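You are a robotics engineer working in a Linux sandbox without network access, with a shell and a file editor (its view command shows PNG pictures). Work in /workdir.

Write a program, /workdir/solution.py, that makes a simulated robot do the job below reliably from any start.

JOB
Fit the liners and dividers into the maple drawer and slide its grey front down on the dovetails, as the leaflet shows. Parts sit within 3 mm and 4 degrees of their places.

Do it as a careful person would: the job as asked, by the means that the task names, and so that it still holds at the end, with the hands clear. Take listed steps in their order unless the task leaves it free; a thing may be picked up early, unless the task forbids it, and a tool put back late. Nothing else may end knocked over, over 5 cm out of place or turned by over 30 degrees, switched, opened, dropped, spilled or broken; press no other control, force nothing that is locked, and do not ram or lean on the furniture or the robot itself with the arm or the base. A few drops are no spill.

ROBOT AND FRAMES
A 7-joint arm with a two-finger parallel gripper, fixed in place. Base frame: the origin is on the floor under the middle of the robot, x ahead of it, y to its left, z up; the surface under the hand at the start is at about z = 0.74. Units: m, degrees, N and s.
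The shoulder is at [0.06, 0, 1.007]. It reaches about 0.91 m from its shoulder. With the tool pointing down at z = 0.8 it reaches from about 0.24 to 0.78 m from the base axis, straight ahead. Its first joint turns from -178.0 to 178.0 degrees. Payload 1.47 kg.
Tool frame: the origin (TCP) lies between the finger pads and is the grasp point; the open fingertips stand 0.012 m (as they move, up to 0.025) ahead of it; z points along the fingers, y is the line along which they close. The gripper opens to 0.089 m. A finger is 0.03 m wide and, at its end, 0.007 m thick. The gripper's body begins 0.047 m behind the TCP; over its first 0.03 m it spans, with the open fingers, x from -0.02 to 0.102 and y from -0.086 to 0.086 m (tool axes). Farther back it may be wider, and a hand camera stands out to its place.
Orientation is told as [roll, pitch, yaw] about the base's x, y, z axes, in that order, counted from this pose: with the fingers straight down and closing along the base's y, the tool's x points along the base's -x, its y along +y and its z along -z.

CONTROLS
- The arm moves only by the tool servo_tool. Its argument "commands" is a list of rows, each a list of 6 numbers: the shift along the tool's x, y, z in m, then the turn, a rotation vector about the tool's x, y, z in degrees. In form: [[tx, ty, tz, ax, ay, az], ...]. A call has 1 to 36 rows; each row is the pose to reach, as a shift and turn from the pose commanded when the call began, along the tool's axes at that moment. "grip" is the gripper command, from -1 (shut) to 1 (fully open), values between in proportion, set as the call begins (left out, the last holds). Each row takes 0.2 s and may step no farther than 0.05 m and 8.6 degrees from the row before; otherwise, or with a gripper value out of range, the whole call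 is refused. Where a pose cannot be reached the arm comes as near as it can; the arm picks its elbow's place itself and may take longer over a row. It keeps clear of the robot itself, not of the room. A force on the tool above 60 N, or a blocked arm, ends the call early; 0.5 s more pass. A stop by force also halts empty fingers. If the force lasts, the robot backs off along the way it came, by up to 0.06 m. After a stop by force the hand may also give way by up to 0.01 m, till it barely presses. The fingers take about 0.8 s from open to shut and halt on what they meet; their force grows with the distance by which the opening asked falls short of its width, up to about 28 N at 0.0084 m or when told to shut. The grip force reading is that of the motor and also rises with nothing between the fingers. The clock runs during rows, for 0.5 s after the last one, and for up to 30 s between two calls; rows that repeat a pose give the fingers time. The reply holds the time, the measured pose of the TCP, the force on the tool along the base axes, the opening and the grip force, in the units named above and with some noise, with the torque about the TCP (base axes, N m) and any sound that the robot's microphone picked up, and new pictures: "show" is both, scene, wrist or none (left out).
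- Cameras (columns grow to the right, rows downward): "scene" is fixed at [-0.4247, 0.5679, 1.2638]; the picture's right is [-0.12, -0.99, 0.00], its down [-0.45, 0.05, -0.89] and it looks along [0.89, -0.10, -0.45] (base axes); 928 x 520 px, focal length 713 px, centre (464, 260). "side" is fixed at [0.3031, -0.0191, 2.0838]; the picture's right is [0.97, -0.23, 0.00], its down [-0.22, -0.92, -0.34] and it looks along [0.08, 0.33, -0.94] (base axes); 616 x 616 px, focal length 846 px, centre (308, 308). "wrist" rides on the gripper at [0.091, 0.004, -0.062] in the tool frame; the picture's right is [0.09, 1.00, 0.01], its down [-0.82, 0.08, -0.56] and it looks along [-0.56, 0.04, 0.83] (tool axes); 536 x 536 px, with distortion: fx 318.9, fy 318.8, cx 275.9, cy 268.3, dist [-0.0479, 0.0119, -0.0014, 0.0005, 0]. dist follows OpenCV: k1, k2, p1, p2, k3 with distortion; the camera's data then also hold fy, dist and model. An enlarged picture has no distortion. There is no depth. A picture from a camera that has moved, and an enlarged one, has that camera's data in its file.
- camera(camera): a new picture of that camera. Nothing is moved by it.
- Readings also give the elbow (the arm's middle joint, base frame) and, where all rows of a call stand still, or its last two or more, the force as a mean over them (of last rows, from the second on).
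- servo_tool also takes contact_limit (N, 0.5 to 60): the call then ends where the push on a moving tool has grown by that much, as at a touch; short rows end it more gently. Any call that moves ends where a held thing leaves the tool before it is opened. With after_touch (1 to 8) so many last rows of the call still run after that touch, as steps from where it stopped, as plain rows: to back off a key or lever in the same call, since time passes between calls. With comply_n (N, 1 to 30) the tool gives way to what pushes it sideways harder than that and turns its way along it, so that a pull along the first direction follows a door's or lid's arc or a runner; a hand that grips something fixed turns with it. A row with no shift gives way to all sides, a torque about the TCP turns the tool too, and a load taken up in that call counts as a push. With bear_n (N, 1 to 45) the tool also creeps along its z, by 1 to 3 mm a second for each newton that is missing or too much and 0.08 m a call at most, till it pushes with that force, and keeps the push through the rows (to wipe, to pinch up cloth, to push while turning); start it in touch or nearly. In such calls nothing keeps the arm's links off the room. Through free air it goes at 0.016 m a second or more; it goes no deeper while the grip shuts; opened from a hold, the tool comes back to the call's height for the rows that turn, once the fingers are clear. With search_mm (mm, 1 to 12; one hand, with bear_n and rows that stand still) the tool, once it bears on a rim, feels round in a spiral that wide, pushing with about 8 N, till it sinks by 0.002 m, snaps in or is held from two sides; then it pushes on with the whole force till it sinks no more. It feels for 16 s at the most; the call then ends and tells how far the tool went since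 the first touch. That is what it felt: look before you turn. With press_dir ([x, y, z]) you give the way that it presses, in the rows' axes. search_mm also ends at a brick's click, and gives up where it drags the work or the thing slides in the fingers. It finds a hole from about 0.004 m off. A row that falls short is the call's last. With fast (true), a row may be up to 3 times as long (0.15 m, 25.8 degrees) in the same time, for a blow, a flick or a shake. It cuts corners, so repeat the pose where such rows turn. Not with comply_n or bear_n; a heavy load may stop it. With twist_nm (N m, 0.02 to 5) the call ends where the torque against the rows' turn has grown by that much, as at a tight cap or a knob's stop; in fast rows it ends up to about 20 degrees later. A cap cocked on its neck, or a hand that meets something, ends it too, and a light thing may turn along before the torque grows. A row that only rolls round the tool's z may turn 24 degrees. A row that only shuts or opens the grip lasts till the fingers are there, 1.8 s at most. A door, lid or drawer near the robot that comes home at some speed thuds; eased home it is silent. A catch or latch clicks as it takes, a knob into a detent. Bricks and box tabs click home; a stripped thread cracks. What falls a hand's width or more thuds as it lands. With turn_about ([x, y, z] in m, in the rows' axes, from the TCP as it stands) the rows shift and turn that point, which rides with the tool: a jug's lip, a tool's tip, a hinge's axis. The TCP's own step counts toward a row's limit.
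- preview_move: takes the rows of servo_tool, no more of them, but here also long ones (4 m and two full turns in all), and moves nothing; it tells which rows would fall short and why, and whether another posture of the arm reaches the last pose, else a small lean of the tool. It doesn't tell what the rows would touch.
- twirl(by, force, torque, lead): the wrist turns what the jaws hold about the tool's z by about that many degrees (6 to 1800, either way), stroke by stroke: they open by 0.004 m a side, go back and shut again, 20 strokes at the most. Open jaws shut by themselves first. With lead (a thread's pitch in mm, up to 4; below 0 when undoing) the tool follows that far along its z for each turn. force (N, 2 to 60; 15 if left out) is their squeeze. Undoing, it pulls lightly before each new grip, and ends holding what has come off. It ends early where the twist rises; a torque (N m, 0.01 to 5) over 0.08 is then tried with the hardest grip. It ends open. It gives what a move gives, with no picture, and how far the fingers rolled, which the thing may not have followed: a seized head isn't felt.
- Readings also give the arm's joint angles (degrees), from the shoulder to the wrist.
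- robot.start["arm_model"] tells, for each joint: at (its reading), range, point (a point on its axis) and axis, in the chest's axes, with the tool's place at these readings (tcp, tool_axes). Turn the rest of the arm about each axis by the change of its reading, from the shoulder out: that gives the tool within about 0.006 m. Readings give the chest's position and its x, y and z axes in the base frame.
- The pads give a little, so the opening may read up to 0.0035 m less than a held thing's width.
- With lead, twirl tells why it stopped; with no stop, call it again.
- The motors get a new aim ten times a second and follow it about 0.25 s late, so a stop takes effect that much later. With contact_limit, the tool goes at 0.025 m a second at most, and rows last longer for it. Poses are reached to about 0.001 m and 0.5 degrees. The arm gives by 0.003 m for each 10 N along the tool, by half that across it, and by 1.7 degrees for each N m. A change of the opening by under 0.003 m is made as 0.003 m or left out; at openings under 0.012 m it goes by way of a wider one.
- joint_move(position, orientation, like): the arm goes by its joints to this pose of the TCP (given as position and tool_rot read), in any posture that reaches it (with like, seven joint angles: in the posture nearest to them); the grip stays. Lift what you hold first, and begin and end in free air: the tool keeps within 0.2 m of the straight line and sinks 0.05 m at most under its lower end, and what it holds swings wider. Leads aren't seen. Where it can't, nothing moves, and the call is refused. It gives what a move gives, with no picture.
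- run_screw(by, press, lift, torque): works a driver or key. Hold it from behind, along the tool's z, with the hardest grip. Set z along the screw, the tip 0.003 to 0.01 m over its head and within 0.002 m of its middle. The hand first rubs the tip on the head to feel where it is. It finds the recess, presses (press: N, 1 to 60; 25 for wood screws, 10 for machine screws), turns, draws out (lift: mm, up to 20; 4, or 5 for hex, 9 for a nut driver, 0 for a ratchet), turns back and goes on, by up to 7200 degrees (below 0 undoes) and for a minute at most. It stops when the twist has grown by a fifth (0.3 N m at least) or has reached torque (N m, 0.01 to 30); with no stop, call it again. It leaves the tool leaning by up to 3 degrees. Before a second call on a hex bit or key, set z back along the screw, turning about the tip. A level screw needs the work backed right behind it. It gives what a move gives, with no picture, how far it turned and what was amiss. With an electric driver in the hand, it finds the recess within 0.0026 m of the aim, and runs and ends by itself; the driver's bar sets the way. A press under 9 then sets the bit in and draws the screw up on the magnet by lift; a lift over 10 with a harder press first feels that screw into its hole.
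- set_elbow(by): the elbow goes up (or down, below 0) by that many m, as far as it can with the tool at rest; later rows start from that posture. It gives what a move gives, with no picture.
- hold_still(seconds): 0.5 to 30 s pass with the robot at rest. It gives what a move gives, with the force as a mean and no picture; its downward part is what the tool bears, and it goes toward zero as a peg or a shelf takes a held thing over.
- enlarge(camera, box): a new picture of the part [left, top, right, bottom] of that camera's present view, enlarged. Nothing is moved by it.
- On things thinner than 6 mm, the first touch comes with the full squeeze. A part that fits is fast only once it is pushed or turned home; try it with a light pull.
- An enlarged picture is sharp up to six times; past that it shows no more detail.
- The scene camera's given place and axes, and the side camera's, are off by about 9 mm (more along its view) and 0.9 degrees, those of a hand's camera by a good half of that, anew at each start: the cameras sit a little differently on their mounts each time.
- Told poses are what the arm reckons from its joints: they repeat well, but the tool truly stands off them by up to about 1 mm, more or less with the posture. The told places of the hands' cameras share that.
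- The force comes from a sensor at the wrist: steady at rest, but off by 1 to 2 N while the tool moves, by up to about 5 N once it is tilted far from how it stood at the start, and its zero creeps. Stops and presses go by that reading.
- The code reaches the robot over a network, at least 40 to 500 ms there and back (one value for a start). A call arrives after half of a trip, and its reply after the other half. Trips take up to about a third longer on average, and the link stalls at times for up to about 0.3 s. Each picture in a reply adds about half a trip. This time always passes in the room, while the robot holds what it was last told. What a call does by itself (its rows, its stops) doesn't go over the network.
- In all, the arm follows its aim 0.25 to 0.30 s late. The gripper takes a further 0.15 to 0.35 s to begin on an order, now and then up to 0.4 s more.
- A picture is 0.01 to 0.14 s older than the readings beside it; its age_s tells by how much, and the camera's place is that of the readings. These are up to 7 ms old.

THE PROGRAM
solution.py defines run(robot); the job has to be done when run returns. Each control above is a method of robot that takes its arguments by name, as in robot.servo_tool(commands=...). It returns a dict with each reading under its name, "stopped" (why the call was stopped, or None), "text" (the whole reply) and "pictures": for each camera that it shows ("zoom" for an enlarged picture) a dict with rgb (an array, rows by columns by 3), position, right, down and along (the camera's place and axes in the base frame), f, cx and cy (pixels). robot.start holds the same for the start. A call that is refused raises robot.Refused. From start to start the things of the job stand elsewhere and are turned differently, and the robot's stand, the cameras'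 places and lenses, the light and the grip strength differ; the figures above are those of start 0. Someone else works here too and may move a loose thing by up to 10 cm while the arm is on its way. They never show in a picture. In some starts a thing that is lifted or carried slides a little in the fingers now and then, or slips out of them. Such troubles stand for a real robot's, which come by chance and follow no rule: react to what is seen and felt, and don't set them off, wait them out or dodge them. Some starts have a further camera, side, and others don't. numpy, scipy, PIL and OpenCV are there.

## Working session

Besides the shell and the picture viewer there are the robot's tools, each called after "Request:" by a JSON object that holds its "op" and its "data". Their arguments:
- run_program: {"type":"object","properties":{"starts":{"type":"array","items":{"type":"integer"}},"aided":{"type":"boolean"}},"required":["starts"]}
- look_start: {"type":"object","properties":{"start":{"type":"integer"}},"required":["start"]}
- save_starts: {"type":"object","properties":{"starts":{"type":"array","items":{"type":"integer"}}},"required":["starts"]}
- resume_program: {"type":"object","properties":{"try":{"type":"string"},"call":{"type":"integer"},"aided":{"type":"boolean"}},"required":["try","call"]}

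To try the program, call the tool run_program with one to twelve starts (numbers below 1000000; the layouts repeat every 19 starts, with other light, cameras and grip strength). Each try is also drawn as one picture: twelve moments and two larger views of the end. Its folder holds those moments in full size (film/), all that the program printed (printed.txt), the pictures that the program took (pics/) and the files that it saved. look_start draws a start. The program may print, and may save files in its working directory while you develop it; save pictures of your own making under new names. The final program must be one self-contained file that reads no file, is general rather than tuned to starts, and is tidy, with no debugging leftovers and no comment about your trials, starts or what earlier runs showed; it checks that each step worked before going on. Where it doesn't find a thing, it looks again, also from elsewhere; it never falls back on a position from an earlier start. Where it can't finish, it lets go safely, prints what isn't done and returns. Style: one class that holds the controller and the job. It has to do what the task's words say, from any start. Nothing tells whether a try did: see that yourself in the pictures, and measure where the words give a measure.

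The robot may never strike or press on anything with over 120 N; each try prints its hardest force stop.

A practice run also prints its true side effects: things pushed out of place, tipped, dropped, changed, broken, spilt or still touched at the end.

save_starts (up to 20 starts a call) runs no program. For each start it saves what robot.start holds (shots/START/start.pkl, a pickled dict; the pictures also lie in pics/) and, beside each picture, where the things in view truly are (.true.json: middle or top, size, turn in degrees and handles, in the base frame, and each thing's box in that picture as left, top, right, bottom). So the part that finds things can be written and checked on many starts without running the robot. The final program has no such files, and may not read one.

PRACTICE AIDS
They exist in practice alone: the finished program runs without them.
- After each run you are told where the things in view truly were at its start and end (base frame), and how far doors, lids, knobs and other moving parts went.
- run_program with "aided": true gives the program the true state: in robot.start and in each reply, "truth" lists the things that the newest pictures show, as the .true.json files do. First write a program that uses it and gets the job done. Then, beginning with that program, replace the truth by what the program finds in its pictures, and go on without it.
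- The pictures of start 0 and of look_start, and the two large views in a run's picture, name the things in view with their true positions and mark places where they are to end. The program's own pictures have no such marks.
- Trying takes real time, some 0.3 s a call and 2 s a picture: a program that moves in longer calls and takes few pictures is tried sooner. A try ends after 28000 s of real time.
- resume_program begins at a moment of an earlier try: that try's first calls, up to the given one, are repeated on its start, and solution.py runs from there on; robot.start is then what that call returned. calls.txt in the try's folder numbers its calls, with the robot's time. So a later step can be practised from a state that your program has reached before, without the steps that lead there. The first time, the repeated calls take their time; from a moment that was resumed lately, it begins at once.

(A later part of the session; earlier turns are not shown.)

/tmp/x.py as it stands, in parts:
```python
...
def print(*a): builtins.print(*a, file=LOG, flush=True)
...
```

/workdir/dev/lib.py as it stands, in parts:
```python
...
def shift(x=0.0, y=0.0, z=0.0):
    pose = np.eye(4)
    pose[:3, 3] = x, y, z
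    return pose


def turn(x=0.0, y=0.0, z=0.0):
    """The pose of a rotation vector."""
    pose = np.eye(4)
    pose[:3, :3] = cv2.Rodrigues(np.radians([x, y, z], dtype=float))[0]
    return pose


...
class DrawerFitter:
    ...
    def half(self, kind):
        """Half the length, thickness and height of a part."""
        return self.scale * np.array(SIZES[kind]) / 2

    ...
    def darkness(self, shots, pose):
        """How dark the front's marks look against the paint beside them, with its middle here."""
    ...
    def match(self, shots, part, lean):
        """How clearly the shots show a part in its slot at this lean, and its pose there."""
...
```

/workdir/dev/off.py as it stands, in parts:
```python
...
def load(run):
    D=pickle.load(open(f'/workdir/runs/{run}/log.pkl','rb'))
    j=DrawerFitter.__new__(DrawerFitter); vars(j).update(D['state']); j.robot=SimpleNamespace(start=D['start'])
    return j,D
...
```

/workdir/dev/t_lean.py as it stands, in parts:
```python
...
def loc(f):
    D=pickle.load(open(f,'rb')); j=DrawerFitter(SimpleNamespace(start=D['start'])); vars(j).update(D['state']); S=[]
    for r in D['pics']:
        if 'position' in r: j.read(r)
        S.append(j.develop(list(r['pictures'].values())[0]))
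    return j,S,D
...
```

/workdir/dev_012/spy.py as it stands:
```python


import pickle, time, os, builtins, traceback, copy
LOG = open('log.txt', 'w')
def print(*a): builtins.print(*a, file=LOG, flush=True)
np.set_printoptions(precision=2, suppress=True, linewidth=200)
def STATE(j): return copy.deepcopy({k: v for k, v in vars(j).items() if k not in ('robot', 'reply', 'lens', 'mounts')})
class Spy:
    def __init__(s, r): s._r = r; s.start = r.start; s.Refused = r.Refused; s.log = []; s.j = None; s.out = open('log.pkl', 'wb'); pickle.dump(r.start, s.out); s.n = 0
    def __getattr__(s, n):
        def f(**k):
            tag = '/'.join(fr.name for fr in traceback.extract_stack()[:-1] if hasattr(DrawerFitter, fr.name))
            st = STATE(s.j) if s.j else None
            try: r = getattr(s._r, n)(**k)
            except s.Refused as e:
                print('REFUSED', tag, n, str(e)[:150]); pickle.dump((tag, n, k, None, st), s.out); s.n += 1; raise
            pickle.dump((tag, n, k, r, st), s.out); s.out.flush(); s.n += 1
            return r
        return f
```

```bash
cd /workdir; cat dev/p0_head.py
```

```text
"""Fits the liners and dividers into the drawer shell and slides its front on.

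The hand camera is calibrated on the shell's rim.  It then finds the racked parts, which are told
apart by their grooves.  Each part is lowered into its seat by feel and checked by sight.  A part
that has slipped or was moved is searched for and stood up again.

Lengths are in mm and angles in degrees.  A pose is a 4 x 4 matrix.  A part's frame lies in the
middle of its top edge, x along it and z up.  The shell's frame lies in the middle of its rim,
with y toward its back.  All of the kit shares one scale, which is measured.
"""
from contextlib import suppress
from functools import cache
from itertools import combinations, islice, product
from types import SimpleNamespace

import cv2
import numpy as np
from numpy.linalg import inv, norm
from scipy.ndimage import gaussian_filter1d
from scipy.optimize import least_squares, linear_sum_assignment
from scipy.spatial.transform import Rotation
from scipy.special import expit

# About how high the bench is.  It only guides the first look.
TABLE = 740.0

# The kit at scale 1.
SHELL_X, SHELL_Y, SHELL_HEIGHT, WALL = 129.85, 119.25, 61.5, 11.2
RACK, POST = 6.0, 17.0  # Heights of a rack's plate, and of the posts on it.
SLOT_LEAN = 14.0  # About how far a part can tip in its slot.
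INNER_X, INNER_Y = SHELL_X - WALL, SHELL_Y - WALL
THICK, HEIGHT, SUNK = 9.5, 48.0, 3.5
GROOVE, GROOVE_DEPTH, ROW, LANE = 10.5, 3.0, 50.1, 56.85
SIZES = {
    "side liner": (214.6, THICK, HEIGHT),
    "end liner": (216.2, THICK, HEIGHT),
    "long divider": (200.6, THICK, HEIGHT),
    "cross divider": (221.6, THICK, HEIGHT),
    "short divider": (52.0, THICK, HEIGHT),
    "front": (293.0, 18.0, 101.3),
}
HANDLE = (25.0, -30.5, -50.6)  # Half its length, and its y and z on the front.
# Dark spots about the front's middle, and the ways they face: its handle, and a dovetail's socket.
MARKS = (((17, -33, 0), (0, -1, 0)), ((124.2, 9, -20), (0, 1, 0)), ((124.2, 5, -50.6), (0, 0, -1)))
LEAFLET = (134.0, 420.0, 265.0)  # Depth from its foot to its ridge, width and height.
BOARDS = 2 * ["side liner"] + 2 * ["end liner"] + 3 * ["long divider"] + ["cross divider"]
# Where a divider's notches may be, either way round, and whether in its top (1) or bottom (-1).
NOTCHES = {"long divider": ((-ROW, ROW), 1), "cross divider": ((-LANE, 0, LANE), -1)}

# The shell and the racks as blocks that are mirrored in x and y: from and to x, from and to y, top.
SHELL_BLOCKS = ((0, SHELL_X, 0, SHELL_Y, -HEIGHT - SUNK), (INNER_X, SHELL_X, 0, SHELL_Y, 0),
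                (0, SHELL_X, INNER_Y, SHELL_Y, 0), (SHELL_X, SHELL_X + 4, 0, 100, -22))
RACK_BLOCKS = {
    "board": ((0, 96, 0, 19.5, 0), (69.5, 84.5, 6, 19.5, POST)),
    "short divider": ((0, 160, 0, 30, 0), (0, 160, 6, 16, 16)),
    "front": ((0, 96, 0, 30, 0), (69.5, 84.5, 10, 23, POST)),
}
# Height maps, and the number of directions and least contrast of a picture's straight edges.
MAP_SIZE, MAP_CELL = 800, 1.5
DIRECTIONS, CONTRAST = 18, 0.14

# The leaflet's steps: the kind of part, and its x, y and heading in the shell.
STEPS = (
    ("side liner", THICK / 2 - INNER_X, 0, -90), ("side liner", INNER_X - THICK / 2, 0, 90),
    ("end liner", 0, THICK / 2 - INNER_Y, 0), ("end liner", 0, INNER_Y - THICK / 2, 180),
    ("long divider", -LANE, 0, 90), ("long divider", 0, 0, 90), ("long divider", LANE, 0, 90),
    ("cross divider", 0, ROW, 0),
    ("short divider", -1.5 * LANE, 0, 0), ("short divider", -0.5 * LANE, -ROW, 0),
    ("short divider", 0.5 * LANE, 0, 0), ("short divider", 1.5 * LANE, -ROW, 0),
    ("front", 0, -SHELL_Y - 9.6, 0),
)

# The hand.
TOOL_DOWN = np.diag([-1.0, 1.0, -1.0, 1.0])
FINGERTIP, FULL_OPENING = 25.0, 88.7
# Half width, thickness, top and bottom of the boxes that enclose a finger.
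FINGER_BOXES = ((16, 7, -17, 25), (9, 14, -17, 17), (15, 19, -50, -15), (9, 55, -50, -28))
# Low and high corners of the boxes that enclose the body with the camera, and the wrist.
BODY_BOXES = (((-22, -64, -95), (115, 64, -47)), ((-58, -50, -290), (58, 50, -77)))
# Carrying heights above the rim, and how far the fingers draw back from a hold.
LOW, HIGH, BACK = 140.0, 290.0, 38.0
SPARE = 15.0  # The least gap to the leaflet.
# Views round the shell: the camera's bearing, its place (outward, across, up) and its lean.
CIRCLE = ((0, 90, 0, 440, 5), (125, 90, 0, 290, 0), (85, 10, 0, 290, 30), (45, 95, 20, 270, 0),
          (0, 60, 0, 210, 12), (-45, 95, -20, 270, 0), (-85, 10, 0, 290, 30), (-125, 90, 0, 290, 0))
# The camera's places round a stray part.
AROUND = ((60, 70, 240), (-60, 70, 240), (-60, -70, 240), (60, -70, 240))


def shift(x=0.0, y=0.0, z=0.0):
    pose = np.eye(4)
    pose[:3, 3] = x, y, z
    return pose


def turn(x=0.0, y=0.0, z=0.0):
    """The pose of a rotation vector."""
    pose = np.eye(4)
    pose[:3, :3] = cv2.Rodrigues(np.radians([x, y, z], dtype=float))[0]
    return pose


def twist(six):
    """The pose of a shift and a rotation vector."""
    return shift(*six[:3]) @ turn(*six[3:6])


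def untwist(pose):
    """The shift and rotation vector of a pose."""
    return np.r_[pose[:3, 3], Rotation.from_matrix(pose[:3, :3]).as_rotvec(degrees=True)]


def apply(pose, points):
    return np.asarray(points, float) @ pose[:3, :3].T + pose[:3, 3]


def unit(vectors):
    return vectors / norm(vectors, axis=-1, keepdims=True)


def heading(vector):
    return np.degrees(np.arctan2(vector[1], vector[0]))


def wrap(angle):
    return (angle + 180.0) % 360.0 - 180.0


def level(pose):
    """The same place and heading, without any lean."""
    return shift(*pose[:3, 3]) @ turn(z=heading(pose[:3, 0]))


def tilt(tool):
    """How far a tool pose leans from pointing straight down."""
    return np.degrees(np.arccos(np.clip(-tool[2, 2], -1, 1)))


def grip(opening):
    """The gripper command for an opening."""
    return float(2 * opening / FULL_OPENING - 1)


def sides(corners, z=0.0):
    """The edges of a polygon, as pairs of points.  Wood lies to the left of an edge."""
    points = np.c_[np.array(corners, float), np.full(len(corners), z)]
    return np.stack([points, np.roll(points, -1, axis=0)], axis=1)


def rectangle(x, y):
    return [(-x, -y), (x, -y), (x, y), (-x, y)]


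def lattice(x, y):
    """Points spread over a rectangle."""
    return np.array([(u * x, v * y, 0.0) for u, v in product(np.linspace(-1, 1, 7), repeat=2)])


def rim_edges():
    return np.concatenate([sides(rectangle(SHELL_X, SHELL_Y)),
                           sides(rectangle(INNER_X, INNER_Y)[::-1])])


def outline(kind):
    """The edges of a part's top.  A liner's grooves face +y; a long divider's notch is at +x."""
    x, y = SIZES[kind][0] / 2, SIZES[kind][1] / 2

    def grooves(places, face):
        floor = face - np.sign(face) * GROOVE_DEPTH
        return [(at + side * GROOVE / 2, depth) for at in places
                for side, depth in ((-1, face), (-1, floor), (1, floor), (1, face))]

    if kind == "long divider":
        near, far = ROW - GROOVE / 2, ROW + GROOVE / 2
        body = ([(-x, -y)] + grooves((-ROW, 0), -y) + [(near, -y), (near, y)]
                + grooves((-ROW, 0), y)[::-1] + [(-x, y)])
        return np.concatenate([sides(body), sides([(far, -y), (x, -y), (x, y), (far, y)])])
    places = {"side liner": (-ROW, 0, ROW), "end liner": (-LANE, 0, LANE)}.get(kind, ())
    return sides([(-x, -y), (x, -y), (x, y)] + grooves(places, y)[::-1] + [(-x, y)])


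def prism(edges, height):
    """All edges of a body that has this outline on top."""
    foot = edges - (0, 0, height)
    return np.concatenate([edges, foot, np.stack([edges[:, 0], foot[:, 0]], axis=1)])


def inner_lines(edges):
    """Lines on the plain wood beside the long edges."""
    along = edges[:, 1] - edges[:, 0]
    length = norm(along, axis=1, keepdims=True)
    inward, trim = np.cross([0, 0, THICK / 2], along / length), 3 * along / length
    lines = np.stack([edges[:, 0] + inward + trim, edges[:, 1] + inward - trim], axis=1)
    return lines[length[:, 0] > 20]


def chop(edges, longest, margin):
    """Edges cut into short pieces that stay clear of the corners."""
    pieces = []
    for a, b in edges:
        length = norm(b - a)
        trim = min(margin / length, 0.25)
        stops = np.linspace(trim, 1 - trim, int(np.ceil(length / longest)) + 1)
        points = a + stops[:, None] * (b - a)
        pieces.append(np.stack([points[:-1], points[1:]], axis=1))
    return np.concatenate(pieces)


@cache
def wire_frame(kind):
    """Pieces of a part's edges, about its middle."""
    x, y, z = np.array(SIZES[kind]) / 2
    edges = [((-x, v * y, w * z), (x, v * y, w * z)) for v, w in product((1, -1), repeat=2)]
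    ends = np.concatenate([sides(rectangle(y, z), end)[..., [2, 0, 1]] for end in (x, -x)])
    return np.concatenate([chop(np.array(edges), x / 5 + 8, 0), chop(ends, 16, 0)])


@cache
def hand(opening):
    """Points that fill the hand, in the tool's frame.  The fingers draw back as they open."""
    back = 55 - np.sqrt(55 ** 2 - (opening / 2 - 8.5) ** 2)
    boxes = [(low, high, 8 + (high[2] - low[2]) / 10) for low, high in BODY_BOXES]
    boxes += [((-x, side * opening / 2, top - back), (x, side * (opening / 2 + y), tip - back), 8)
              for x, y, top, tip in FINGER_BOXES for side in (1, -1)]
    grids = ([np.linspace(a, b, int(abs(b - a) / gap + 1.99)) for a, b in zip(low, high)]
             for low, high, gap in boxes)
    return np.array([point for grid in grids for point in product(*grid)])


def ranked(options):
    """Tuples that begin with a score, the highest first."""
    return sorted(options, key=lambda option: -option[0])


def best_apart(scores, places, gap, count):
    """The indices of the best scores whose places lie a gap apart."""
    order, chosen = np.argsort(-scores), []
    while len(order) and len(chosen) < count:
        chosen.append(order[0])
        order = order[norm(places[order] - places[order[0]], axis=1) > gap]
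    return chosen


def pixels(shot, points):
    """Where points in the camera's frame lie in its picture."""
    depth = np.maximum(points[..., 2], 1e-3)
    x, y = np.clip(points[..., 0] / depth, -2, 2), np.clip(points[..., 1] / depth, -2, 2)
    k1, k2, p1, p2, k3 = shot.dist
    r2 = np.minimum(x * x + y * y, 3.0)
    gain = 1 + r2 * (k1 + r2 * (k2 + r2 * k3))
    u = x * gain + 2 * p1 * x * y + p2 * (r2 + 2 * x * x)
    v = y * gain + p1 * (r2 + 2 * y * y) + 2 * p2 * x * y
    return np.stack([u, v], axis=-1) * shot.focal + shot.centre


def rays_through(shot, spots):
    """The rays, in the camera's frame, through spots of its picture."""
    flat = ((spots - shot.centre) / shot.focal).reshape(-1, 1, 2)
    flat = cv2.undistortPoints(flat, np.eye(3), shot.dist).reshape(spots.shape)
    return np.concatenate([flat, np.ones_like(flat[..., :1])], axis=-1)


def ray_hits(origin, rays, low, high, longest=np.inf):
    """Which rays pass through a box that lies along the axes."""
    rays = np.where(np.abs(rays) < 1e-9, 1e-9, rays)
    a, b = (np.asarray(low) - origin) / rays, (np.asarray(high) - origin) / rays
    enter, leave = np.minimum(a, b).max(axis=-1), np.maximum(a, b).min(axis=-1)
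    return (enter < leave) & (leave > 0) & (enter < longest)
```

```bash
cd /workdir; cat dev/getlocs.py; echo ----; cat dev/getfronts.py; echo ----; cat dev/t_fspot.py; echo ---; cat dev/tail_front2.py; ls runs | tail -5; ls runs/037*; cat dev/spy.py | head -80
```

```text
from off import *
for f in sorted(glob.glob(f'/workdir/runs/{sys.argv[1]}_*/log.pkl')):
    run=f.split('/')[-2]; f=open(f,'rb'); st=pickle.load(f); n=0; cur=None
    st['pictures']={'wrist':st['pictures']['wrist']}
    while True:
        try: t,c,kw,r,s=pickle.load(f)
        except Exception: break
        if 'locate/views' in t:
            if cur is None: cur=dict(start=st,state=s,pics=[],truth=[],n=n)
            if r and r.get('pictures'): cur['pics'].append(r)
        elif cur: pickle.dump(cur,open(f'/workdir/locs/{run}_{cur["n"]}.pkl','wb')); cur=None
        n+=1
----
from off import *
for f in sorted(glob.glob(f'/workdir/runs/{sys.argv[1]}_*/log.pkl')):
    run=f.split('/')[-2]; f=open(f,'rb'); st=pickle.load(f); n=0; cur=None; T=None; k=0
    st['pictures']={'wrist':st['pictures']['wrist']}
    def flush():
        global cur,k
        if cur and cur['pics']: pickle.dump(cur,open(f'/workdir/fronts/{run}_{cur["n"]:04d}_{cur["kind"]}.pkl','wb')); k+=1
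        cur=None
    while True:
        try: t,c,kw,r,s=pickle.load(f)
        except Exception: break
        T=next((x for x in (r or {}).get('truth',[]) if 'front' in x['name']),T)
        if 'hunt' in t and 'views' in t and s['parts'][-1].astray and sum(p.seat is not None for p in s['parts'])==12:
            kind='near' if 'examine' in t else 'far'
            if cur and (cur['kind']!=kind or len(cur['pics'])==8): flush()
            if cur is None: cur=dict(start=st,state=s,pics=[],truth=T,n=n,kind=kind)
            if r and r.get('pictures'): cur['pics'].append(r)
        else: flush()
        n+=1
    print(run,k,end='; ')
----
from t_lean import *
import re,lib; lib.print=lambda *a:None
for f in [f for f in sorted(glob.glob('/workdir/fronts/*.pkl')) if re.search(sys.argv[1],f)]:
    j,S,D=loc(f); c=1000*np.array(D['truth']['centre']); eye=np.mean([s.told[:3,3] for s in S],0); d=norm((eye-c)[:2])
    if len(sys.argv)<3 and (d>170 or c[2]<500): continue
    if D['kind']=='near': S=S[1::2]
    G=j.spot(S,'front'); fl=turn(),turn(x=180),turn(y=180),turn(z=180)
    R=[(s,norm(apply(p,(0,-13.6,0))-c),j.darkness(S,p)) for s,p in G]
    good=[r for r in R if r[1]<8][:1]; bad=[r for r in R if r[1]>8]
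    print(f.split('start')[1][:-4],'d%.0f'%d,'good',*['%.2f e%.0f k%.2f'%r for r in good],'| bad',*['%.2f k%.2f'%(r[0],r[2]) for r in bad[:1]+sorted(bad,key=lambda r:-r[2])[:1]],flush=True)
---


def run(robot):
    spy = Spy(robot); j = spy.j = DrawerFitter(spy)
    rng = np.random.default_rng(int(robot.start['pictures']['wrist']['rgb'].sum()) + SEED)
    insert, views, stand_up, carry, drops, mark = j.insert, j.views, j.stand_up, j.carry, [], [10 ** 9]

    def truth():
        T = [t for c in ('scene', 'wrist') for t in spy.camera(camera=c).get('truth', []) if 'front' in t['name']]
        return T and (apply(inv(j.bench), 1000 * np.array(T[0]['centre'])).round().tolist(), T[0]['tilt'])

    def dropper(part, seat):
        if part.kind != 'front' or len(drops) == NDROP: return insert(part, seat)
        mode = ('up', 'up', 'down')[len(drops)]; h = 2 * j.half('front')[2]
        for _ in range(200):
            u = rng.uniform(0.15, 0.35) if rng.random() < 0.6 else rng.uniform(0.85, 1.05)
            c = (j.shell - part.home)[:3, 3] * (1, 1, 0) * u; sg = -1 if mode == 'up' else 1
            foot = shift(*c) @ part.home @ turn(z=rng.uniform(-25, 25) + 180 * rng.integers(2)) @ shift(0, 50 * sg)
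            foot[2, 3] = j.shell[2, 3] + 35
            tool = foot @ turn(x=35 * sg) @ shift(z=h) @ inv(j.held)
            if all(j.posture(shift(z=-d) @ tool)[1] < 12 and j.leaflet_gap(shift(z=-d) @ tool) > 0 for d in (0, 40 if u > 0.5 else 90)): break
        j.travel(tool, 200); j.lower(tool[2, 3] - 100, j.poise(j.aim), 2, 3)
        j.held = None; j.move(j.aim @ shift(z=-50), grip=grip(30), step=8); j.rise(200); j.set_grip(2)
        j.own = len(drops) != 1
        j.last_seen = j.tool; drops.append(truth()); mark[0] = spy.n
        print('DROP', mode, drops[-1], 'call', spy.n)
        raise RuntimeError("dropped")

    def limited(*a):
        if spy.n > mark[0] + 260: raise LookupError('budget')
        return views(*a)

    def told(part, middle):
        print('STAND', apply(inv(j.bench), apply(middle, (0, -13.6, 0))).round(), round(180 - tilt(middle)), 'face', round(-middle[2, 1], 2), 'truth', truth(), 'call', spy.n)
        ok = stand_up(part, middle); print('STOOD', ok, 'call', spy.n); return ok

    def carried(kind, middle, goal):
        print('CARRY width', round(j.opening / j.scale, 1), 'to', apply(inv(j.bench), apply(goal, (0, -13.6, 0))).round(), round(180 - tilt(goal)))
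        carry(kind, middle, goal); print('CARRIED', truth())
    front_stands = j.front_stands
    def some(part):
        a, b, c = front_stands(part)
        return (a, b, c) if getattr(j, 'own', True) else (a[2:], b, c)
    j.front_stands = some
    j.insert, j.views, j.stand_up, j.carry = dropper, limited, told, carried
    j.run()
    print('END', spy.n, j.reply['time'], len(j.fitted()))
    builtins.print('END', spy.n, j.reply['time'], len(j.fitted()), drops)

SEED, NDROP = 0, 3
037_start27
037_start28
037_start29
037_start31
037_start33
runs/037_start19:
calls.txt
film
film.png
log.pkl
log.txt
pics
printed.txt
solution.py

runs/037_start20:
calls.txt
film
film.png
log.pkl
log.txt
pics
printed.txt
solution.py

runs/037_start21:
calls.txt
film
film.png
log.pkl
log.txt
pics
printed.txt
solution.py

runs/037_start23:
calls.txt
film
film.png
log.pkl
log.txt
pics
printed.txt
solution.py

runs/037_start26:
calls.txt
film
film.png
log.pkl
log.txt
pics
printed.txt
solution.py

runs/037_start27:
calls.txt
film
film.png
log.pkl
log.txt
pics
printed.txt
solution.py

runs/037_start28:
calls.txt
film
film.png
log.pkl
log.txt
pics
printed.txt
solution.py

runs/037_start29:
calls.txt
film
film.png
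log.pkl
log.txt
pics
printed.txt
solution.py

runs/037_start31:
calls.txt
film
film.png
log.pkl
log.txt
pics
printed.txt
solution.py

runs/037_start33:
calls.txt
film
film.png
log.pkl
log.txt
pics
printed.txt
solution.py


import sys, pickle, time, os, builtins, traceback, copy
LOG = open('log.txt', 'w')
def print(*a): builtins.print(*a, file=LOG, flush=True)
np.set_printoptions(precision=2, suppress=True, linewidth=200)
def STATE(j): return copy.deepcopy({k: v for k, v in vars(j).items() if k not in ('robot', 'reply', 'lens', 'mounts') and not callable(v)})
class Spy:
    def __init__(s, r): s._r = r; s.start = r.start; s.Refused = r.Refused; s.log = []; s.j = None; s.out = open('log.pkl', 'wb'); pickle.dump(r.start, s.out); s.n = 0
    def __getattr__(s, n):
        def f(**k):
            tag = '/'.join(fr.name for fr in traceback.extract_stack()[:-1] if hasattr(DrawerFitter, fr.name))
            st = STATE(s.j) if s.j else None
            try: r = getattr(s._r, n)(**k)
            except s.Refused as e:
                print('REFUSED', tag, n, str(e)[:150]); pickle.dump((tag, n, k, None, st), s.out); s.n += 1; raise
            pickle.dump((tag, n, k, r, st), s.out); s.out.flush(); s.n += 1
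            return r
        return f
```

```bash
cd /workdir; cat dev/p1_motion.py dev/p2_vision.py
```

```text
class DrawerFitter:
    """The controller and the job."""

    def __init__(self, robot):
        self.robot = robot
        self.arm = {key: np.array(value) for key, value in robot.start["arm_model"].items()}
        self.chest = np.eye(4)
        self.chest[:3, :3] = np.transpose(robot.start["chest axes"])
        self.chest[:3, 3] = 1000 * np.array(robot.start["chest position"])
        self.read(robot.start)
        self.aim = self.tool
        # The hand camera's told seat on the tool, and how its true seat differs.
        self.lens = self.describe(robot.start["pictures"]["wrist"])
        self.mounts = [inv(self.tool) @ self.lens.told]
        self.mount = self.mounts[0]
        self.correction = np.eye(4)
        self.calibrated = False
        # The kit.  The headroom is what a part that is being stood up adds to its height.
        self.scale, self.headroom = 1.0, 0.0
        self.shell = self.bench = self.leaflet = self.last_seen = None
        self.parts = []
        # The held part's pose in the tool's frame, its width between the fingers, and its size.
        self.held = self.width = self.size = None

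    # Moving

    def read(self, reply):
        """Takes the readings from a reply."""
        self.reply = reply
        self.tool = shift(*(1000 * np.array(reply["position"])))
        self.tool[:3, :3] = Rotation.from_euler("xyz", reply["tool_rot"], degrees=True).as_matrix()
        self.tool = self.tool @ TOOL_DOWN
        self.joints = np.array(reply["joint angles"])
        self.opening = 1000 * reply["opening"]
        self.wrench = np.r_[reply.get("mean force", reply["contact_force"]), reply["ft_torque"]]

    def forward(self, joints):
        """The tool's pose at these joint angles, and how it changes with each of them."""
        pose, points, axes = self.chest, [], []
        for point, axis, angle in zip(1000 * self.arm["point"], self.arm["axis"],
                                      joints - self.arm["at"]):
            points.append(apply(pose, point))
            axes.append(pose[:3, :3] @ axis)
            pose = pose @ shift(*point) @ turn(*(axis * angle)) @ shift(*-point)
        tool = shift(*(1000 * self.arm["tcp"]))
        tool[:3, :3] = self.arm["tool_axes"].T
        pose = pose @ tool
        return pose, np.c_[np.radians(np.cross(axes, pose[:3, 3] - points)), axes].T

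    def posture(self, pose, easy_bend=140):
        """Elbow-up joint angles for a pose, and how awkward they are (over 100: unusable)."""
        shoulder = apply(self.chest, 1000 * self.arm["point"][0])
        bearing = heading(apply(pose, [0, 0, -250]) - shoulder)
        roll = wrap(bearing - heading(pose[:3, 1]) - 90)
        low, high = self.arm["range"][:, 0] + 3, self.arm["range"][:, 1] - 3
        joints, free = np.array([bearing, 10, 0, 100, 0, 70, roll]), [0, 1, 3, 4, 5, 6]
        for _ in range(25):
            reached, jacobian = self.forward(joints)
            miss = np.r_[pose[:3, 3] - reached[:3, 3], untwist(pose @ inv(reached))[3:]]
            if np.abs(miss).max() < 0.05:
                break
            step = np.linalg.lstsq(jacobian[:, free], miss, rcond=1e-3)[0]
            joints[free] += step * min(1.0, 25 / np.abs(step).max())
        joints[6] = wrap(joints[6])
        beyond = np.abs(joints - np.clip(joints, low, high)).max()
        folded, stretched = max(0, joints[3] - easy_bend), max(0, 45 - joints[3])
        awkward = (folded / 2.5) ** 2 + (stretched / 3) ** 2 + (abs(joints[6]) / 90) ** 4
        awkward += (max(0, 15 - joints[5]) / 2) ** 2 + (abs(joints[4]) / 80) ** 4
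        return joints, awkward + 200 * (beyond > 0) + 200 * (np.abs(miss).max() > 0.5)

    def rows(self, poses, rest=1, **options):
        """Servos through poses and notes the commanded one.  Tells whether the tool got there."""
        commands = [untwist(inv(self.aim) @ pose) / [1000, 1000, 1000, 1, 1, 1] for pose in poses]
        commands = [row.tolist() for row in commands + commands[-1:] * rest]
        self.read(self.robot.servo_tool(commands=commands, **options))
        arrived = not self.reply["stopped"] and "out of reach" not in self.reply["text"]
        if arrived:
            self.aim = poses[-1]
        elif "row's line" in (self.reply["stopped"] or ""):
            line = [a @ twist(untwist(inv(a) @ b) * k / 20)
                    for a, b in zip([self.aim] + poses, poses) for k in range(21)]
            self.aim = min(line, key=lambda pose: norm((pose - self.tool)[:3, 3]))
        else:
            self.aim = self.tool
        self.check_hold()
        return arrived

    def check_hold(self):
        if self.held is not None and self.opening < self.width / 2:
            self.held, self.last_seen = None, self.tool
            raise RuntimeError("it slipped out of the fingers")

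    def move(self, *poses, step=30.0, **options):
        """Goes in straight lines through poses, by at most step in a row."""
        path = [self.aim]
        for pose in poses:
            begin = path[-1]
            six = untwist(inv(begin) @ pose)
            count = int(max(norm(six[:3]) / step, norm(six[3:]) / 7) + 0.999)
            path += [begin @ twist(six * k / count) for k in range(1, count + 1)]
        return all(self.rows(path[k:k + 30], **options) for k in range(1, len(path), 30))

    def route(self, goal):
        """The stops of a swing to a pose.  It bends inward if its arc comes near the leaflet."""
        if self.leaflet is None:
            return [goal]

        def gaps(stops):
            ends = [self.joints] + [self.posture(stop)[0] for stop in stops]
            return [self.leaflet_gap(self.forward(joints)[0])
                    for a, b in zip(ends, ends[1:]) for joints in np.linspace(a, b, 15)]

        direct = gaps([goal])
        wanted = min(50, direct[0], direct[-1]) - 5
        midway = self.forward((self.joints + self.posture(goal)[0]) / 2)[0]
        inward = -unit(np.r_[midway[:2, 3], 0])
        routes = [[goal]] + [[shift(*(by * inward)) @ midway, goal] for by in (50, 100, 150)]
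        return max(routes, key=lambda stops: min(*gaps(stops), wanted))

    def swing(self, goal):
        """Goes through free air by the joints, into the elbow-up posture."""
        for pose in self.route(goal):
            angles = Rotation.from_matrix((pose @ TOOL_DOWN)[:3, :3]).as_euler("xyz", degrees=True)
            try:
                self.read(self.robot.joint_move(position=(pose[:3, 3] / 1000).tolist(),
                                                orientation=angles.tolist(),
                                                like=self.posture(pose)[0].tolist()))
            except self.robot.Refused:
                return False
            self.aim = self.tool if self.reply["stopped"] else pose
            self.check_hold()
            if self.reply["stopped"]:
                return False
        return True

        self.rows([self.aim], grip=grip(opening))

    def easiest(self, poses):
        """Of several tool poses, the one that the arm takes most easily from where it is."""
        def effort(pose):
            joints, awkward = self.posture(pose)
            return awkward + np.abs(joints - self.joints).max() / 60
        return min(poses, key=effort)

    def viewpoint(self, place, bearing, lean=0.0):
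        """The tool pose with the camera at a place, standing out toward a bearing."""
        pose = turn(z=bearing + 180) @ TOOL_DOWN @ turn(y=lean)
        return shift(*(place - apply(pose, self.mount[:3, 3]))) @ pose

    def off_leaflet(self, points):
        """How far points lie off the leaflet, which stands like a tent.  Its ends are less sure."""
        x, y, z = np.moveaxis(apply(inv(self.leaflet), points), -1, 0)
        depth, width, height = LEAFLET
        return np.max([z * depth / height - x, (np.abs(y) - width / 2) / 3, z - height], axis=0)

    def leaflet_gap(self, pose):
        """How far the hand and what it holds would stay off the leaflet."""
        points = hand(20)
        if self.held is not None:
            corners = np.multiply(list(product(np.linspace(-0.5, 0.5, 9), [0], [0, -1])), self.size)
            points = np.r_[points, apply(self.held, corners)]
        return self.off_leaflet(apply(pose, points)).min()


    # Seeing

    @staticmethod
    def describe(picture):
        """A shot: a picture with the told pose and the lens of its camera."""
        told = shift(*(1000 * np.array(picture["position"])))
        axes = np.array([picture["right"], picture["down"], picture["along"]]).T
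        told[:3, :3] = Rotation.from_matrix(axes).as_matrix()
        return SimpleNamespace(
            told=told, focal=np.array([picture["f"], picture.get("fy", picture["f"])]),
            centre=np.array([picture["cx"], picture["cy"]]) - 0.5,
            dist=np.array(picture.get("dist", np.zeros(5)), float),
            size=np.array(picture["rgb"].shape[1::-1]), image=picture["rgb"].astype(np.float32))

    def hidden_by_hand(self, rays):
        """Which rays of the hand camera end on the fingers."""
        camera = self.mount @ self.correction
        rays = rays @ camera[:3, :3].T
        spare = 1.5 if self.calibrated else 8.0
        hidden = np.zeros(rays.shape[:-1], bool)
        for x, y, top, tip in FINGER_BOXES:
            for side in (1, -1):
                near, far = side * (self.opening / 2 - spare), side * (self.opening / 2 + y + spare)
                hidden |= ray_hits(camera[:3, 3], rays, (-x - spare, near, top),
                                   (x + spare, far, tip + spare))
        return hidden

    def go_to_see(self, place, points):
        """Takes the camera to a place, turned so that it sees as many of the points as it can."""
        def cost(pose):
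            joints, awkward = self.posture(pose)
            rays = apply(inv(pose @ self.mount @ self.correction), points)
            seen = pixels(self.lens, rays)
            outside = ((seen < 12) | (seen > self.lens.size - 12)).any(axis=1)
            lost = outside | self.hidden_by_hand(rays)
            return awkward + 60 * lost.mean() + np.abs(joints - self.joints).max() / 60
        poses = [self.viewpoint(place, heading(place) + side, lean)
                 for side in range(-160, 161, 20) for lean in (0, 12, 24)]
        poses = [pose for pose in poses if self.leaflet_gap(shift(z=-40) @ pose) > SPARE]
        return any(self.swing(pose) for pose in sorted(poses, key=cost)[:3])

    def develop(self, picture):
        """A picture of the hand camera, with the fingers blanked out."""
        shot = self.describe(picture)
        shot.tool = shot.told @ inv(self.mount)
        grid = np.stack(np.meshgrid(*(np.arange(1.5, n, 4) for n in shot.size)), axis=-1)
        hidden = self.hidden_by_hand(rays_through(shot, grid))
        hidden = cv2.resize(hidden.astype(np.float32), tuple(int(n) for n in shot.size)) > 0
        if not self.calibrated:
            hidden &= cv2.erode(shot.image.max(axis=2), np.ones((7, 7))) < 60
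        shot.image[hidden] = np.nan
        return shot

    def snap(self):
        """Lets the arm come to rest and takes a picture with the hand camera."""
        self.rows([self.aim], show="wrist")
        picture = self.reply["pictures"]["wrist"]
        self.mounts.append(inv(self.tool) @ self.describe(picture).told)
        spread = [untwist(inv(self.mounts[0]) @ mount) for mount in self.mounts[:16]]
        self.mount = self.mounts[0] @ twist(np.mean(spread, axis=0))
        return self.develop(picture)

    def zoom(self, points):
        """An enlarged picture of the part of the hand camera's view that holds these points."""
        seen = pixels(self.lens, apply(inv(self.tool @ self.mount @ self.correction), points))
        low, high = (np.clip(bound, 0, self.lens.size) for bound in (seen.min(0), seen.max(0)))
        span = int(np.clip((high - low).max(), self.lens.size.min() / 6, self.lens.size.min()))
        corner = np.clip((low + high - span) / 2, 0, self.lens.size - span).astype(int)
        reply = self.robot.enlarge(camera="wrist", box=np.r_[corner, corner + span].tolist())
        return self.develop(reply["pictures"]["zoom"])

    def views(self, frame, spots, half):
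        """Plain and enlarged pictures of a rectangle in a frame, from spots in that frame."""
        shots = []
        self.rise(LOW + self.headroom)
        for spot in np.add(spots, (0, 0, self.headroom)):
            if self.go_to_see(apply(frame, spot), apply(frame, lattice(half[0] + 15, half[1] + 5))):
                shots += [self.snap(), self.zoom(apply(frame, lattice(*half)))]
        if not shots:
            raise RuntimeError("the camera could not be taken there")
        return shots

    def colours(self, shot, points):
        """The colours at points in the base frame, not a number where they can't be seen."""
        seen = pixels(shot, apply(inv(shot.told @ self.correction), points)).astype(np.float32)
        flat = seen.reshape(-1, seen.shape[-2], 2)
        found = cv2.remap(shot.image, flat, None, cv2.INTER_CUBIC, borderValue=(np.nan,) * 3)
        return np.maximum(found, 0).reshape(seen.shape[:-1] + (3,))

    def plan_view(self, shot, frame, half, cell):
        """A picture laid onto the xy plane of a frame: rows along y, columns along x."""
        x, y = np.meshgrid(*(cell * np.arange(-n, n + 1) for n in half))
        return self.colours(shot, apply(frame, np.dstack([x, y, 0 * x])))

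    def edge_maps(self, shots, frame, half, cell):
        """How clearly (0 to 1) the shots show an edge across x and across y in a plane."""
        total, count = 0.0, 0.0
        for shot in shots:
            view = np.log(self.plan_view(shot, frame, half, cell) + 20)
            view = cv2.GaussianBlur(view, (3, 3), 0.7)
            slope = np.array([norm(cv2.Sobel(view, -1, dx, 1 - dx), axis=2) / 8
                              for dx in (1, 0)])
            slope = np.maximum(slope - 0.5 * slope[::-1], 0)
            total = total + np.nan_to_num(slope / (slope + 0.05))
            count = count + np.isfinite(slope)
        return ((total + 0.05) / (count + 0.25)).astype(np.float32)

    @staticmethod
    def outline_scores(maps, edges, reach, cell):
        """The mean clearness of edges that lie along x or y, for each shift within reach."""
        middle = np.array(maps.shape[:0:-1]) // 2
        total, weight = 0.0, 0.0
        for a, b in edges[:, :, :2] / cell:
            along = int(abs(b[1] - a[1]) > abs(b[0] - a[0]))
            length = int(abs(b - a)[along]) // 2 * 2 + 1
            x, y = middle + np.round((a + b) / 2).astype(int)
            pad = np.array([length // 2, 0])[::1 - 2 * along]
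            (left, top), (right, low) = (x, y) - reach - pad, (x, y) + reach + pad + 1
            mean = cv2.blur(maps[1 - along, top:low, left:right], (2 * pad + 1).tolist())
            mean = mean[pad[1]:mean.shape[0] - pad[1], pad[0]:mean.shape[1] - pad[0]]
            total, weight = total + np.sqrt(length) * mean, weight + np.sqrt(length)
        return total / weight

    def search(self, shots, edges, frame, reach, turns, cell, scales=None, count=1):
        """Matches of an outline in the plane of a frame, best first: score, pose and scale."""
        scales = [self.scale] if scales is None else scales
        reach = np.ceil(np.broadcast_to(reach, 2) / cell).astype(int)
        size = (np.abs(edges[..., :2]).max(axis=(0, 1)) * max(scales) / cell).astype(int) + 4
        plain, matches = inner_lines(edges), []
        for angle in turns:
            turned = frame @ turn(z=angle)
            maps = self.edge_maps(shots, turned, reach + size, cell)
            for scale in scales:
                scores = self.outline_scores(maps, edges * scale, reach, cell)
                if cell < 2:
                    scores -= 0.7 * self.outline_scores(maps, plain * scale, reach, cell)
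                for _ in range(count):
                    _, score, _, spot = cv2.minMaxLoc(scores)
                    matches.append((score, turned @ shift(*((spot - reach) * cell)), scale))
                    cv2.rectangle(scores, (spot - size).tolist(), (spot + size).tolist(), -1.0, -1)
        return ranked(matches)

    def trace(self, shot, pieces, reach):
        """Looks for pieces of edge near where they are expected.

        Gives which ones were found, a ray to each, and which ones were in full view.
        """
        camera = shot.told @ self.correction
        middle, along = pieces.mean(axis=1), pieces[:, 1] - pieces[:, 0]
        sight = middle - camera[:3, 3]
        across = np.cross(along, sight)
        pixel = np.maximum(sight @ camera[:3, 2], 10.0) / shot.focal[0]
        across *= (pixel / norm(across, axis=1))[:, None]
        limit = np.clip(reach / pixel, 1.5, 40.0)
        steps = np.arange(-np.ceil(limit.max()) - 3, np.ceil(limit.max()) + 3.1, 0.5)
        points = middle[:, None] + np.linspace(-0.5, 0.5, 9)[:, None] * along[:, None]
        points = points[:, :, None] + steps[:, None] * across[:, None, None]
        profile = self.colours(shot, points).mean(axis=1)
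        slope = norm(gaussian_filter1d(profile, 1.4, axis=1, order=1, truncate=3), axis=2)
        within = np.abs(steps) <= limit[:, None]
        whole = ~(np.isnan(slope) & within).any(axis=1)
        slope = np.nan_to_num(slope)
        peaks = within & (slope > np.roll(slope, 1, 1)) & (slope >= np.roll(slope, -1, 1))
        merit = peaks * np.sqrt(slope) * (1 - 0.6 * (steps / limit[:, None]) ** 2)
        at, row = merit.argmax(axis=1).clip(1, len(steps) - 2), np.arange(len(pieces))
        before, peak, after = (slope[row, at + k] for k in (-1, 0, 1))
        offset = steps[at] + 0.25 * (before - after) / np.minimum(before - 2 * peak + after, -1e-6)
        found = whole & (merit.max(axis=1) > 0) & (peak > 1.5)
        rays = apply(inv(camera), middle + offset[:, None] * across)
        return found, rays / norm(rays, axis=1)[:, None], whole

    @staticmethod
    def misses(shot, camera, pieces, rays):
        """By how many pixels rays pass their pieces of edge."""
        ends = apply(inv(camera), pieces)
        normal = np.cross(ends[:, 0], ends[:, 1])
        return shot.focal[0] * (normal * rays).sum(axis=1) / norm(normal, axis=1)

    def refine(self, shots, edges, pose, slack, reaches=(2.0, 1.2), screens=()):
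        """Fits a pose to the edges seen.  Gives it with the share of visible edges that agree.

        slack says how far the pose may be off along and about its own axes.  screens are
        parts, as kind and pose, that may stand in the way.
        """
        pieces = chop(edges, 14, 0.8) * self.scale
        slack = np.array(slack, float)

        def misses(x):
            placed = apply(pose @ twist(x * slack), pieces)
            return np.concatenate([0.3 * x] + [
                self.misses(shot, shot.told @ self.correction, placed[found], rays[found])
                for shot, (found, rays) in zip(shots, traces)])

        x, visible = np.zeros(6), 0
        for reach in reaches:
            placed, traces, visible = apply(pose @ twist(x * slack), pieces), [], 0
            for shot in shots:
                found, rays, whole = self.trace(shot, placed, reach)
                whole &= ~self.screened(shot, placed, screens).any(axis=1)
                traces.append((found & whole, rays))
                visible += whole.sum()
            fit = least_squares(misses, x, loss="cauchy", f_scale=0.4 * reach)
            x = fit.x
        return pose @ twist(x * slack), (np.abs(fit.fun[6:]) < 1.2).sum() / max(visible, 6)

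    def half(self, kind):
        """Half the length, thickness and height of a part."""
        return self.scale * np.array(SIZES[kind]) / 2

    def screened(self, shot, points, screens, spare=1.5):
        """Which points lie behind one of these parts in a shot."""
        hidden = np.zeros(points.shape[:-1], bool)
        for kind, pose in screens:
            eye = (inv(pose) @ shot.told @ self.correction)[:3, 3]
            low, high = self.half(kind) * [(-1, -1, -2), (1, 1, 0)]
            hidden |= ray_hits(eye, apply(inv(pose), points) - eye, low - spare, high + spare, 1.0)
        return hidden
```

```bash
cd /workdir/dev; cat t_lean.py | head -40; cat > getflocs.py <<'E'
from off import *
os.makedirs('/workdir/flocs',exist_ok=True)
for f in sorted(glob.glob(f'/workdir/runs/{sys.argv[1]}_*/log.pkl')):
    run=f.split('/')[-2]; f=open(f,'rb'); st=pickle.load(f); n=0; cur=None; T=None
    st['pictures']={'wrist':st['pictures']['wrist']}
    while True:
        try: t,c,kw,r,s=pickle.load(f)
        except Exception: break
        T=next((x for x in (r or {}).get('truth',[]) if 'front' in x['name']),T)
        if 'locate/views' in t and s['parts'][-1].astray and sum(p.seat is not None for p in s['parts'])==12:
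            if cur is None: cur=dict(start=st,state=s,pics=[],truth=None,n=n)
            if r and r.get('pictures'): cur['pics'].append(r); cur['truth']=T
        elif cur: pickle.dump(cur,open(f'/workdir/flocs/{run}_{cur["n"]}.pkl','wb')); cur=None
        n+=1
E
grep -n "import" off.py | head; df -h /workdir | tail -1; ls -la ../runs/03[567]_*/log.pkl | wc -l; timeout 560 python3 getflocs.py 037; ls ../flocs | wc -l
```

```text
from off import *
def loc(f):
    D=pickle.load(open(f,'rb')); j=DrawerFitter(SimpleNamespace(start=D['start'])); vars(j).update(D['state']); S=[]
    for r in D['pics']:
        if 'position' in r: j.read(r)
        S.append(j.develop(list(r['pictures'].values())[0]))
    return j,S,D
if __name__=='__main__':
  for f in sorted(glob.glob('/workdir/locs/*.pkl')):
    j,S,D=loc(f); P=[p for p in j.parts if p.astray][:1]
    if '026_start16' in f: P.append(j.parts[6])
    for part in P:
        half, edges = j.half(part.kind)[0], outline(part.kind); h=2*j.half(part.kind)[2]
        ways = (0,) if part.kind == "front" else (0, 180)
        turns = np.add.outer(ways, np.linspace(-1, 1, 7) * np.degrees(1.5 / half)).ravel(); o=[]
        for lean in (0,14,-14):
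            base=part.pose@shift(z=-h)@turn(x=lean)@shift(z=h+abs(lean)/14)
            score,pose,_=j.search(S,edges,base,(40,3),turns,0.5)[0]
            pose,agree=j.refine(S,edges,pose,(2,2,0,0,0,2),(1.5,1.0)); o.append('%.2f+%.2f%s'%(score,agree,'*' if score+agree>1.3 else ' '))
        T=[t for r in D['pics'] for t in r.get('truth',[]) if part.kind in t['name']]
        t=min(T,key=lambda t:norm(apply(inv(part.pose),1000*np.array(t['centre']))[:2])) if T else None
        print(f.split('start')[1][:-4],part.kind[:5],*o,t and (t.get('tilt'),apply(inv(part.pose),1000*np.array(t['centre'])).round()))
1:import sys,time,glob; sys.path.insert(0,'/workdir/dev')
2:from util import *
3:from lib import *
4:from mont import mont
/dev/vda        252G   18G   65G  21% /
23
55
```

```bash
cd /workdir/dev; cat > t_floc.py <<'E'
from t_lean import *
import lib; lib.print=lambda *a:None
for f in sorted(glob.glob('/workdir/flocs/*.pkl')):
    j,S,D=loc(f); part=j.parts[-1]
    if not S: continue
    s,p=j.match(S,part,0)
    if s<1.1: continue
    m=p@shift(z=-j.half('front')[2]); T=D['truth']
    print(f.split('start')[1][:-4],'%.2f'%s,*['%.2f'%j.darkness(S,m@q) for q in (turn(),turn(x=180),turn(y=180),turn(z=180))],T and T.get('tilt'),flush=True)
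E
ls -la lib.py; head -c 300 build.sh; ./build.sh /dev/null lib.py 2>&1 | tail -1; timeout 560 python3 t_floc.py
```

```text
-rw-r--r-- 1 agent agent 102065 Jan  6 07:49 lib.py
#!/bin/bash
cd /workdir; cat dev/p[0-9]_*.py dev/spy.py dev/$1 > ${2:-solution.py}; cat dev/p[0-9]_*.py > dev/lib.py
cat: dev//dev/null: No such file or directoryTraceback (most recent call last):
  File "/workdir/dev/t_floc.py", line 9, in <module>
    print(f.split('start')[1][:-4],'%.2f'%s,*['%.2f'%j.darkness(S,m@q) for q in (turn(),turn(x=180),turn(y=180),turn(z=180))],T and T.get('tilt'),flush=True)
                                                     ~~~~~~~~~~^^^^^^^
  File "/workdir/dev/lib.py", line 1481, in darkness
    facing = unit(apply(inv(pose), shot.camera[:3, 3]) - points[0]) @ normal
                                   ^^^^^^^^^^^
AttributeError: 'types.SimpleNamespace' object has no attribute 'camera'
```

```bash
cd /workdir/dev; rm -f ../lib.py; sed -i 's/facing = unit(apply(inv(pose), shot.camera\[:3, 3\]) - points\[0\]) @ normal/facing = unit(apply(inv(pose), shot.told[:3, 3]) - points[0]) @ normal/' p5_stray.py; ./build.sh tail_run.py /tmp/x.py; timeout 560 python3 t_floc.py; cmp ../solution.py ../final_034.py
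```

```text
19_818 1.45 0.00 0.01 0.89 0.00 180
19_964 1.53 0.02 0.00 0.00 0.00 1
20_462 1.62 0.04 -0.00 -0.00 0.00 0
21_633 1.48 0.04 0.01 0.01 0.00 0
21_722 1.65 0.03 -0.01 -0.01 -0.00 0
21_813 1.49 0.04 0.01 0.01 0.00 0
23_508 1.54 0.00 0.00 -0.00 0.00 1
26_620 1.54 0.03 0.01 0.01 0.00 0
27_533 1.57 0.11 0.01 0.00 0.00 0
27_621 1.64 0.06 -0.01 -0.01 0.00 0
28_488 1.54 0.00 0.01 1.01 0.00 180
28_576 1.63 0.05 0.02 0.03 -0.00 0
29_458 1.43 0.04 0.01 0.01 0.00 0
29_549 1.49 0.01 0.00 -0.00 -0.00 0
33_488 1.64 0.09 0.03 0.01 0.00 0
33_574 1.69 0.08 -0.00 -0.00 -0.00 0
```

```bash
cd /workdir/dev; cat ed.py; cat mkres.py | cut -c1-260; cat /tmp/body.txt 2>/dev/null | head -30; grep -n "DROP\|STAND\|STOOD\|CARR" ../runs/037_start28/log.txt | head -12;  grep -n "DROP\|STAND\|STOOD\|CARR" ../runs/037_start31/log.txt | head -30
```

```text
import re
def sub(f, a, b):
    s = open(f).read()
    if s.count(a) != 1: return print("FAILED", f, a[:60], s.count(a))
    open(f, 'w').write(s.replace(a, b))
def method(f, name, new):
    s = open(f).read()
    m = re.search(r'^    def ' + name + r'\(.*?(?=^    def |^    @|^    # |\Z)', s, re.S | re.M)
    open(f, 'w').write(s[:m.start()] + (new.strip('\n') + '\n\n' if new else '') + s[m.end():])
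"""mkres.py RUN CALL 'body' -> tail_res.py"""
from off import *
import base64,zlib
run,n,body=sys.argv[1],int(sys.argv[2]),sys.argv[3]
st,L=head(run,n+1); j=DrawerFitter(SimpleNamespace(start=st)); S=dict(L[n][4]); S['lens']=j.lens; S['mounts']=[S['mount']]*20
if hasattr(j.lens,'image'): j.lens.image=None
blob=base64.b64encode(zlib.compress(pickle.dumps(S))).decode()
open('tail_res.py','w').write(f'''

def run(robot):
    import base64, zlib
    spy = Spy(robot); j = spy.j = DrawerFitter.__new__(DrawerFitter); j.robot = spy
    vars(j).update(pickle.loads(zlib.decompress(base64.b64decode({blob!r})))); j.read(robot.start)
'''+''.join('    '+l+'\n' for l in body.strip('\n').split('\n'))+"    builtins.print('END', spy.n, j.reply['time'], len(j.fitted()))\n")
stand_up, carry = j.stand_up, j.carry
def truth():
    T = [t for c in ('scene', 'wrist') for t in spy.camera(camera=c).get('truth', []) if 'front' in t['name']]
    return T and (apply(inv(j.bench), 1000 * np.array(T[0]['centre'])).round().tolist(), T[0]['tilt'])
set_down, let_go = j.set_down, j.let_go
def down(pose, height=LOW):
    builtins.print('LIFTED width', round(j.opening / j.scale, 1), truth(), 'to', apply(inv(j.bench), apply(pose, (0, -13.6, 0))).round(), round(180 - tilt(pose)), 'lean', round(tilt(j.tool)))
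    set_down(pose, height); builtins.print('CARRIED', truth())
def let():
    builtins.print('LETGO', truth()); let_go()
views = j.views
def limited(*a):
    if spy.n > 300: raise LookupError('budget')
    return views(*a)
j.set_down, j.let_go, j.views = down, let, limited
try: j.inspect(); j.assemble()
except (LookupError, RuntimeError) as e: builtins.print(e)
j.retire()
297:DROP up ([-21.0, 35.0, 34.0], 90) call 425
318:STAND [-20.  35.  31.] 90 face 1.0 truth ([-21.0, 35.0, 34.0], 90) call 462
320:CARRY width 50.0 to [ -1. 323.   2.] 0
327:CARRIED ([-1.0, 323.0, 5.0], 180)
328:STOOD True call 485
338:DROP up ([-23.0, 14.0, 34.0], 90) call 514
359:STAND [-22.  14.  31.] 90 face 1.0 truth ([-23.0, 14.0, 34.0], 90) call 550
361:CARRY width 50.0 to [-10.  -1.  60.] 0
368:CARRIED ([-8.0, -0.0, 62.0], 0)
369:STOOD True call 573
379:DROP down ([13.0, 294.0, -23.0], 104) call 602
400:STAND [ 14. 294. -25.] 104 face -0.97 truth ([13.0, 294.0, -23.0], 104) call 639
279:DROP up ([-23.0, -18.0, 32.0], 90) call 410
300:STAND [-23. -18.  31.] 90 face 1.0 truth ([-23.0, -18.0, 32.0], 90) call 447
302:CARRY width 50.0 to [ -7. 343.   3.] 0
308:CARRIED ([-6.0, 366.0, -9.0], 90)
309:STOOD True call 469
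316:STAND [ -6. 366. -11.] 90 face 1.0 truth ([-6.0, 366.0, -9.0], 90) call 506
318:CARRY width 50.0 to [ -7. 343.   3.] 0
338:CARRIED ([-8.0, 328.0, -9.0], 90)
339:STOOD True call 542
346:STAND [ -7. 328. -11.] 90 face 1.0 truth ([-8.0, 328.0, -9.0], 90) call 579
348:CARRY width 50.0 to [-24.   0.  31.] 90
355:CARRIED ([-25.0, 1.0, 32.0], 90)
357:CARRY width 50.0 to [ -7. 343.   3.] 0
403:CARRIED ([-9.0, 353.0, -9.0], 90)
404:STOOD True call 663
```

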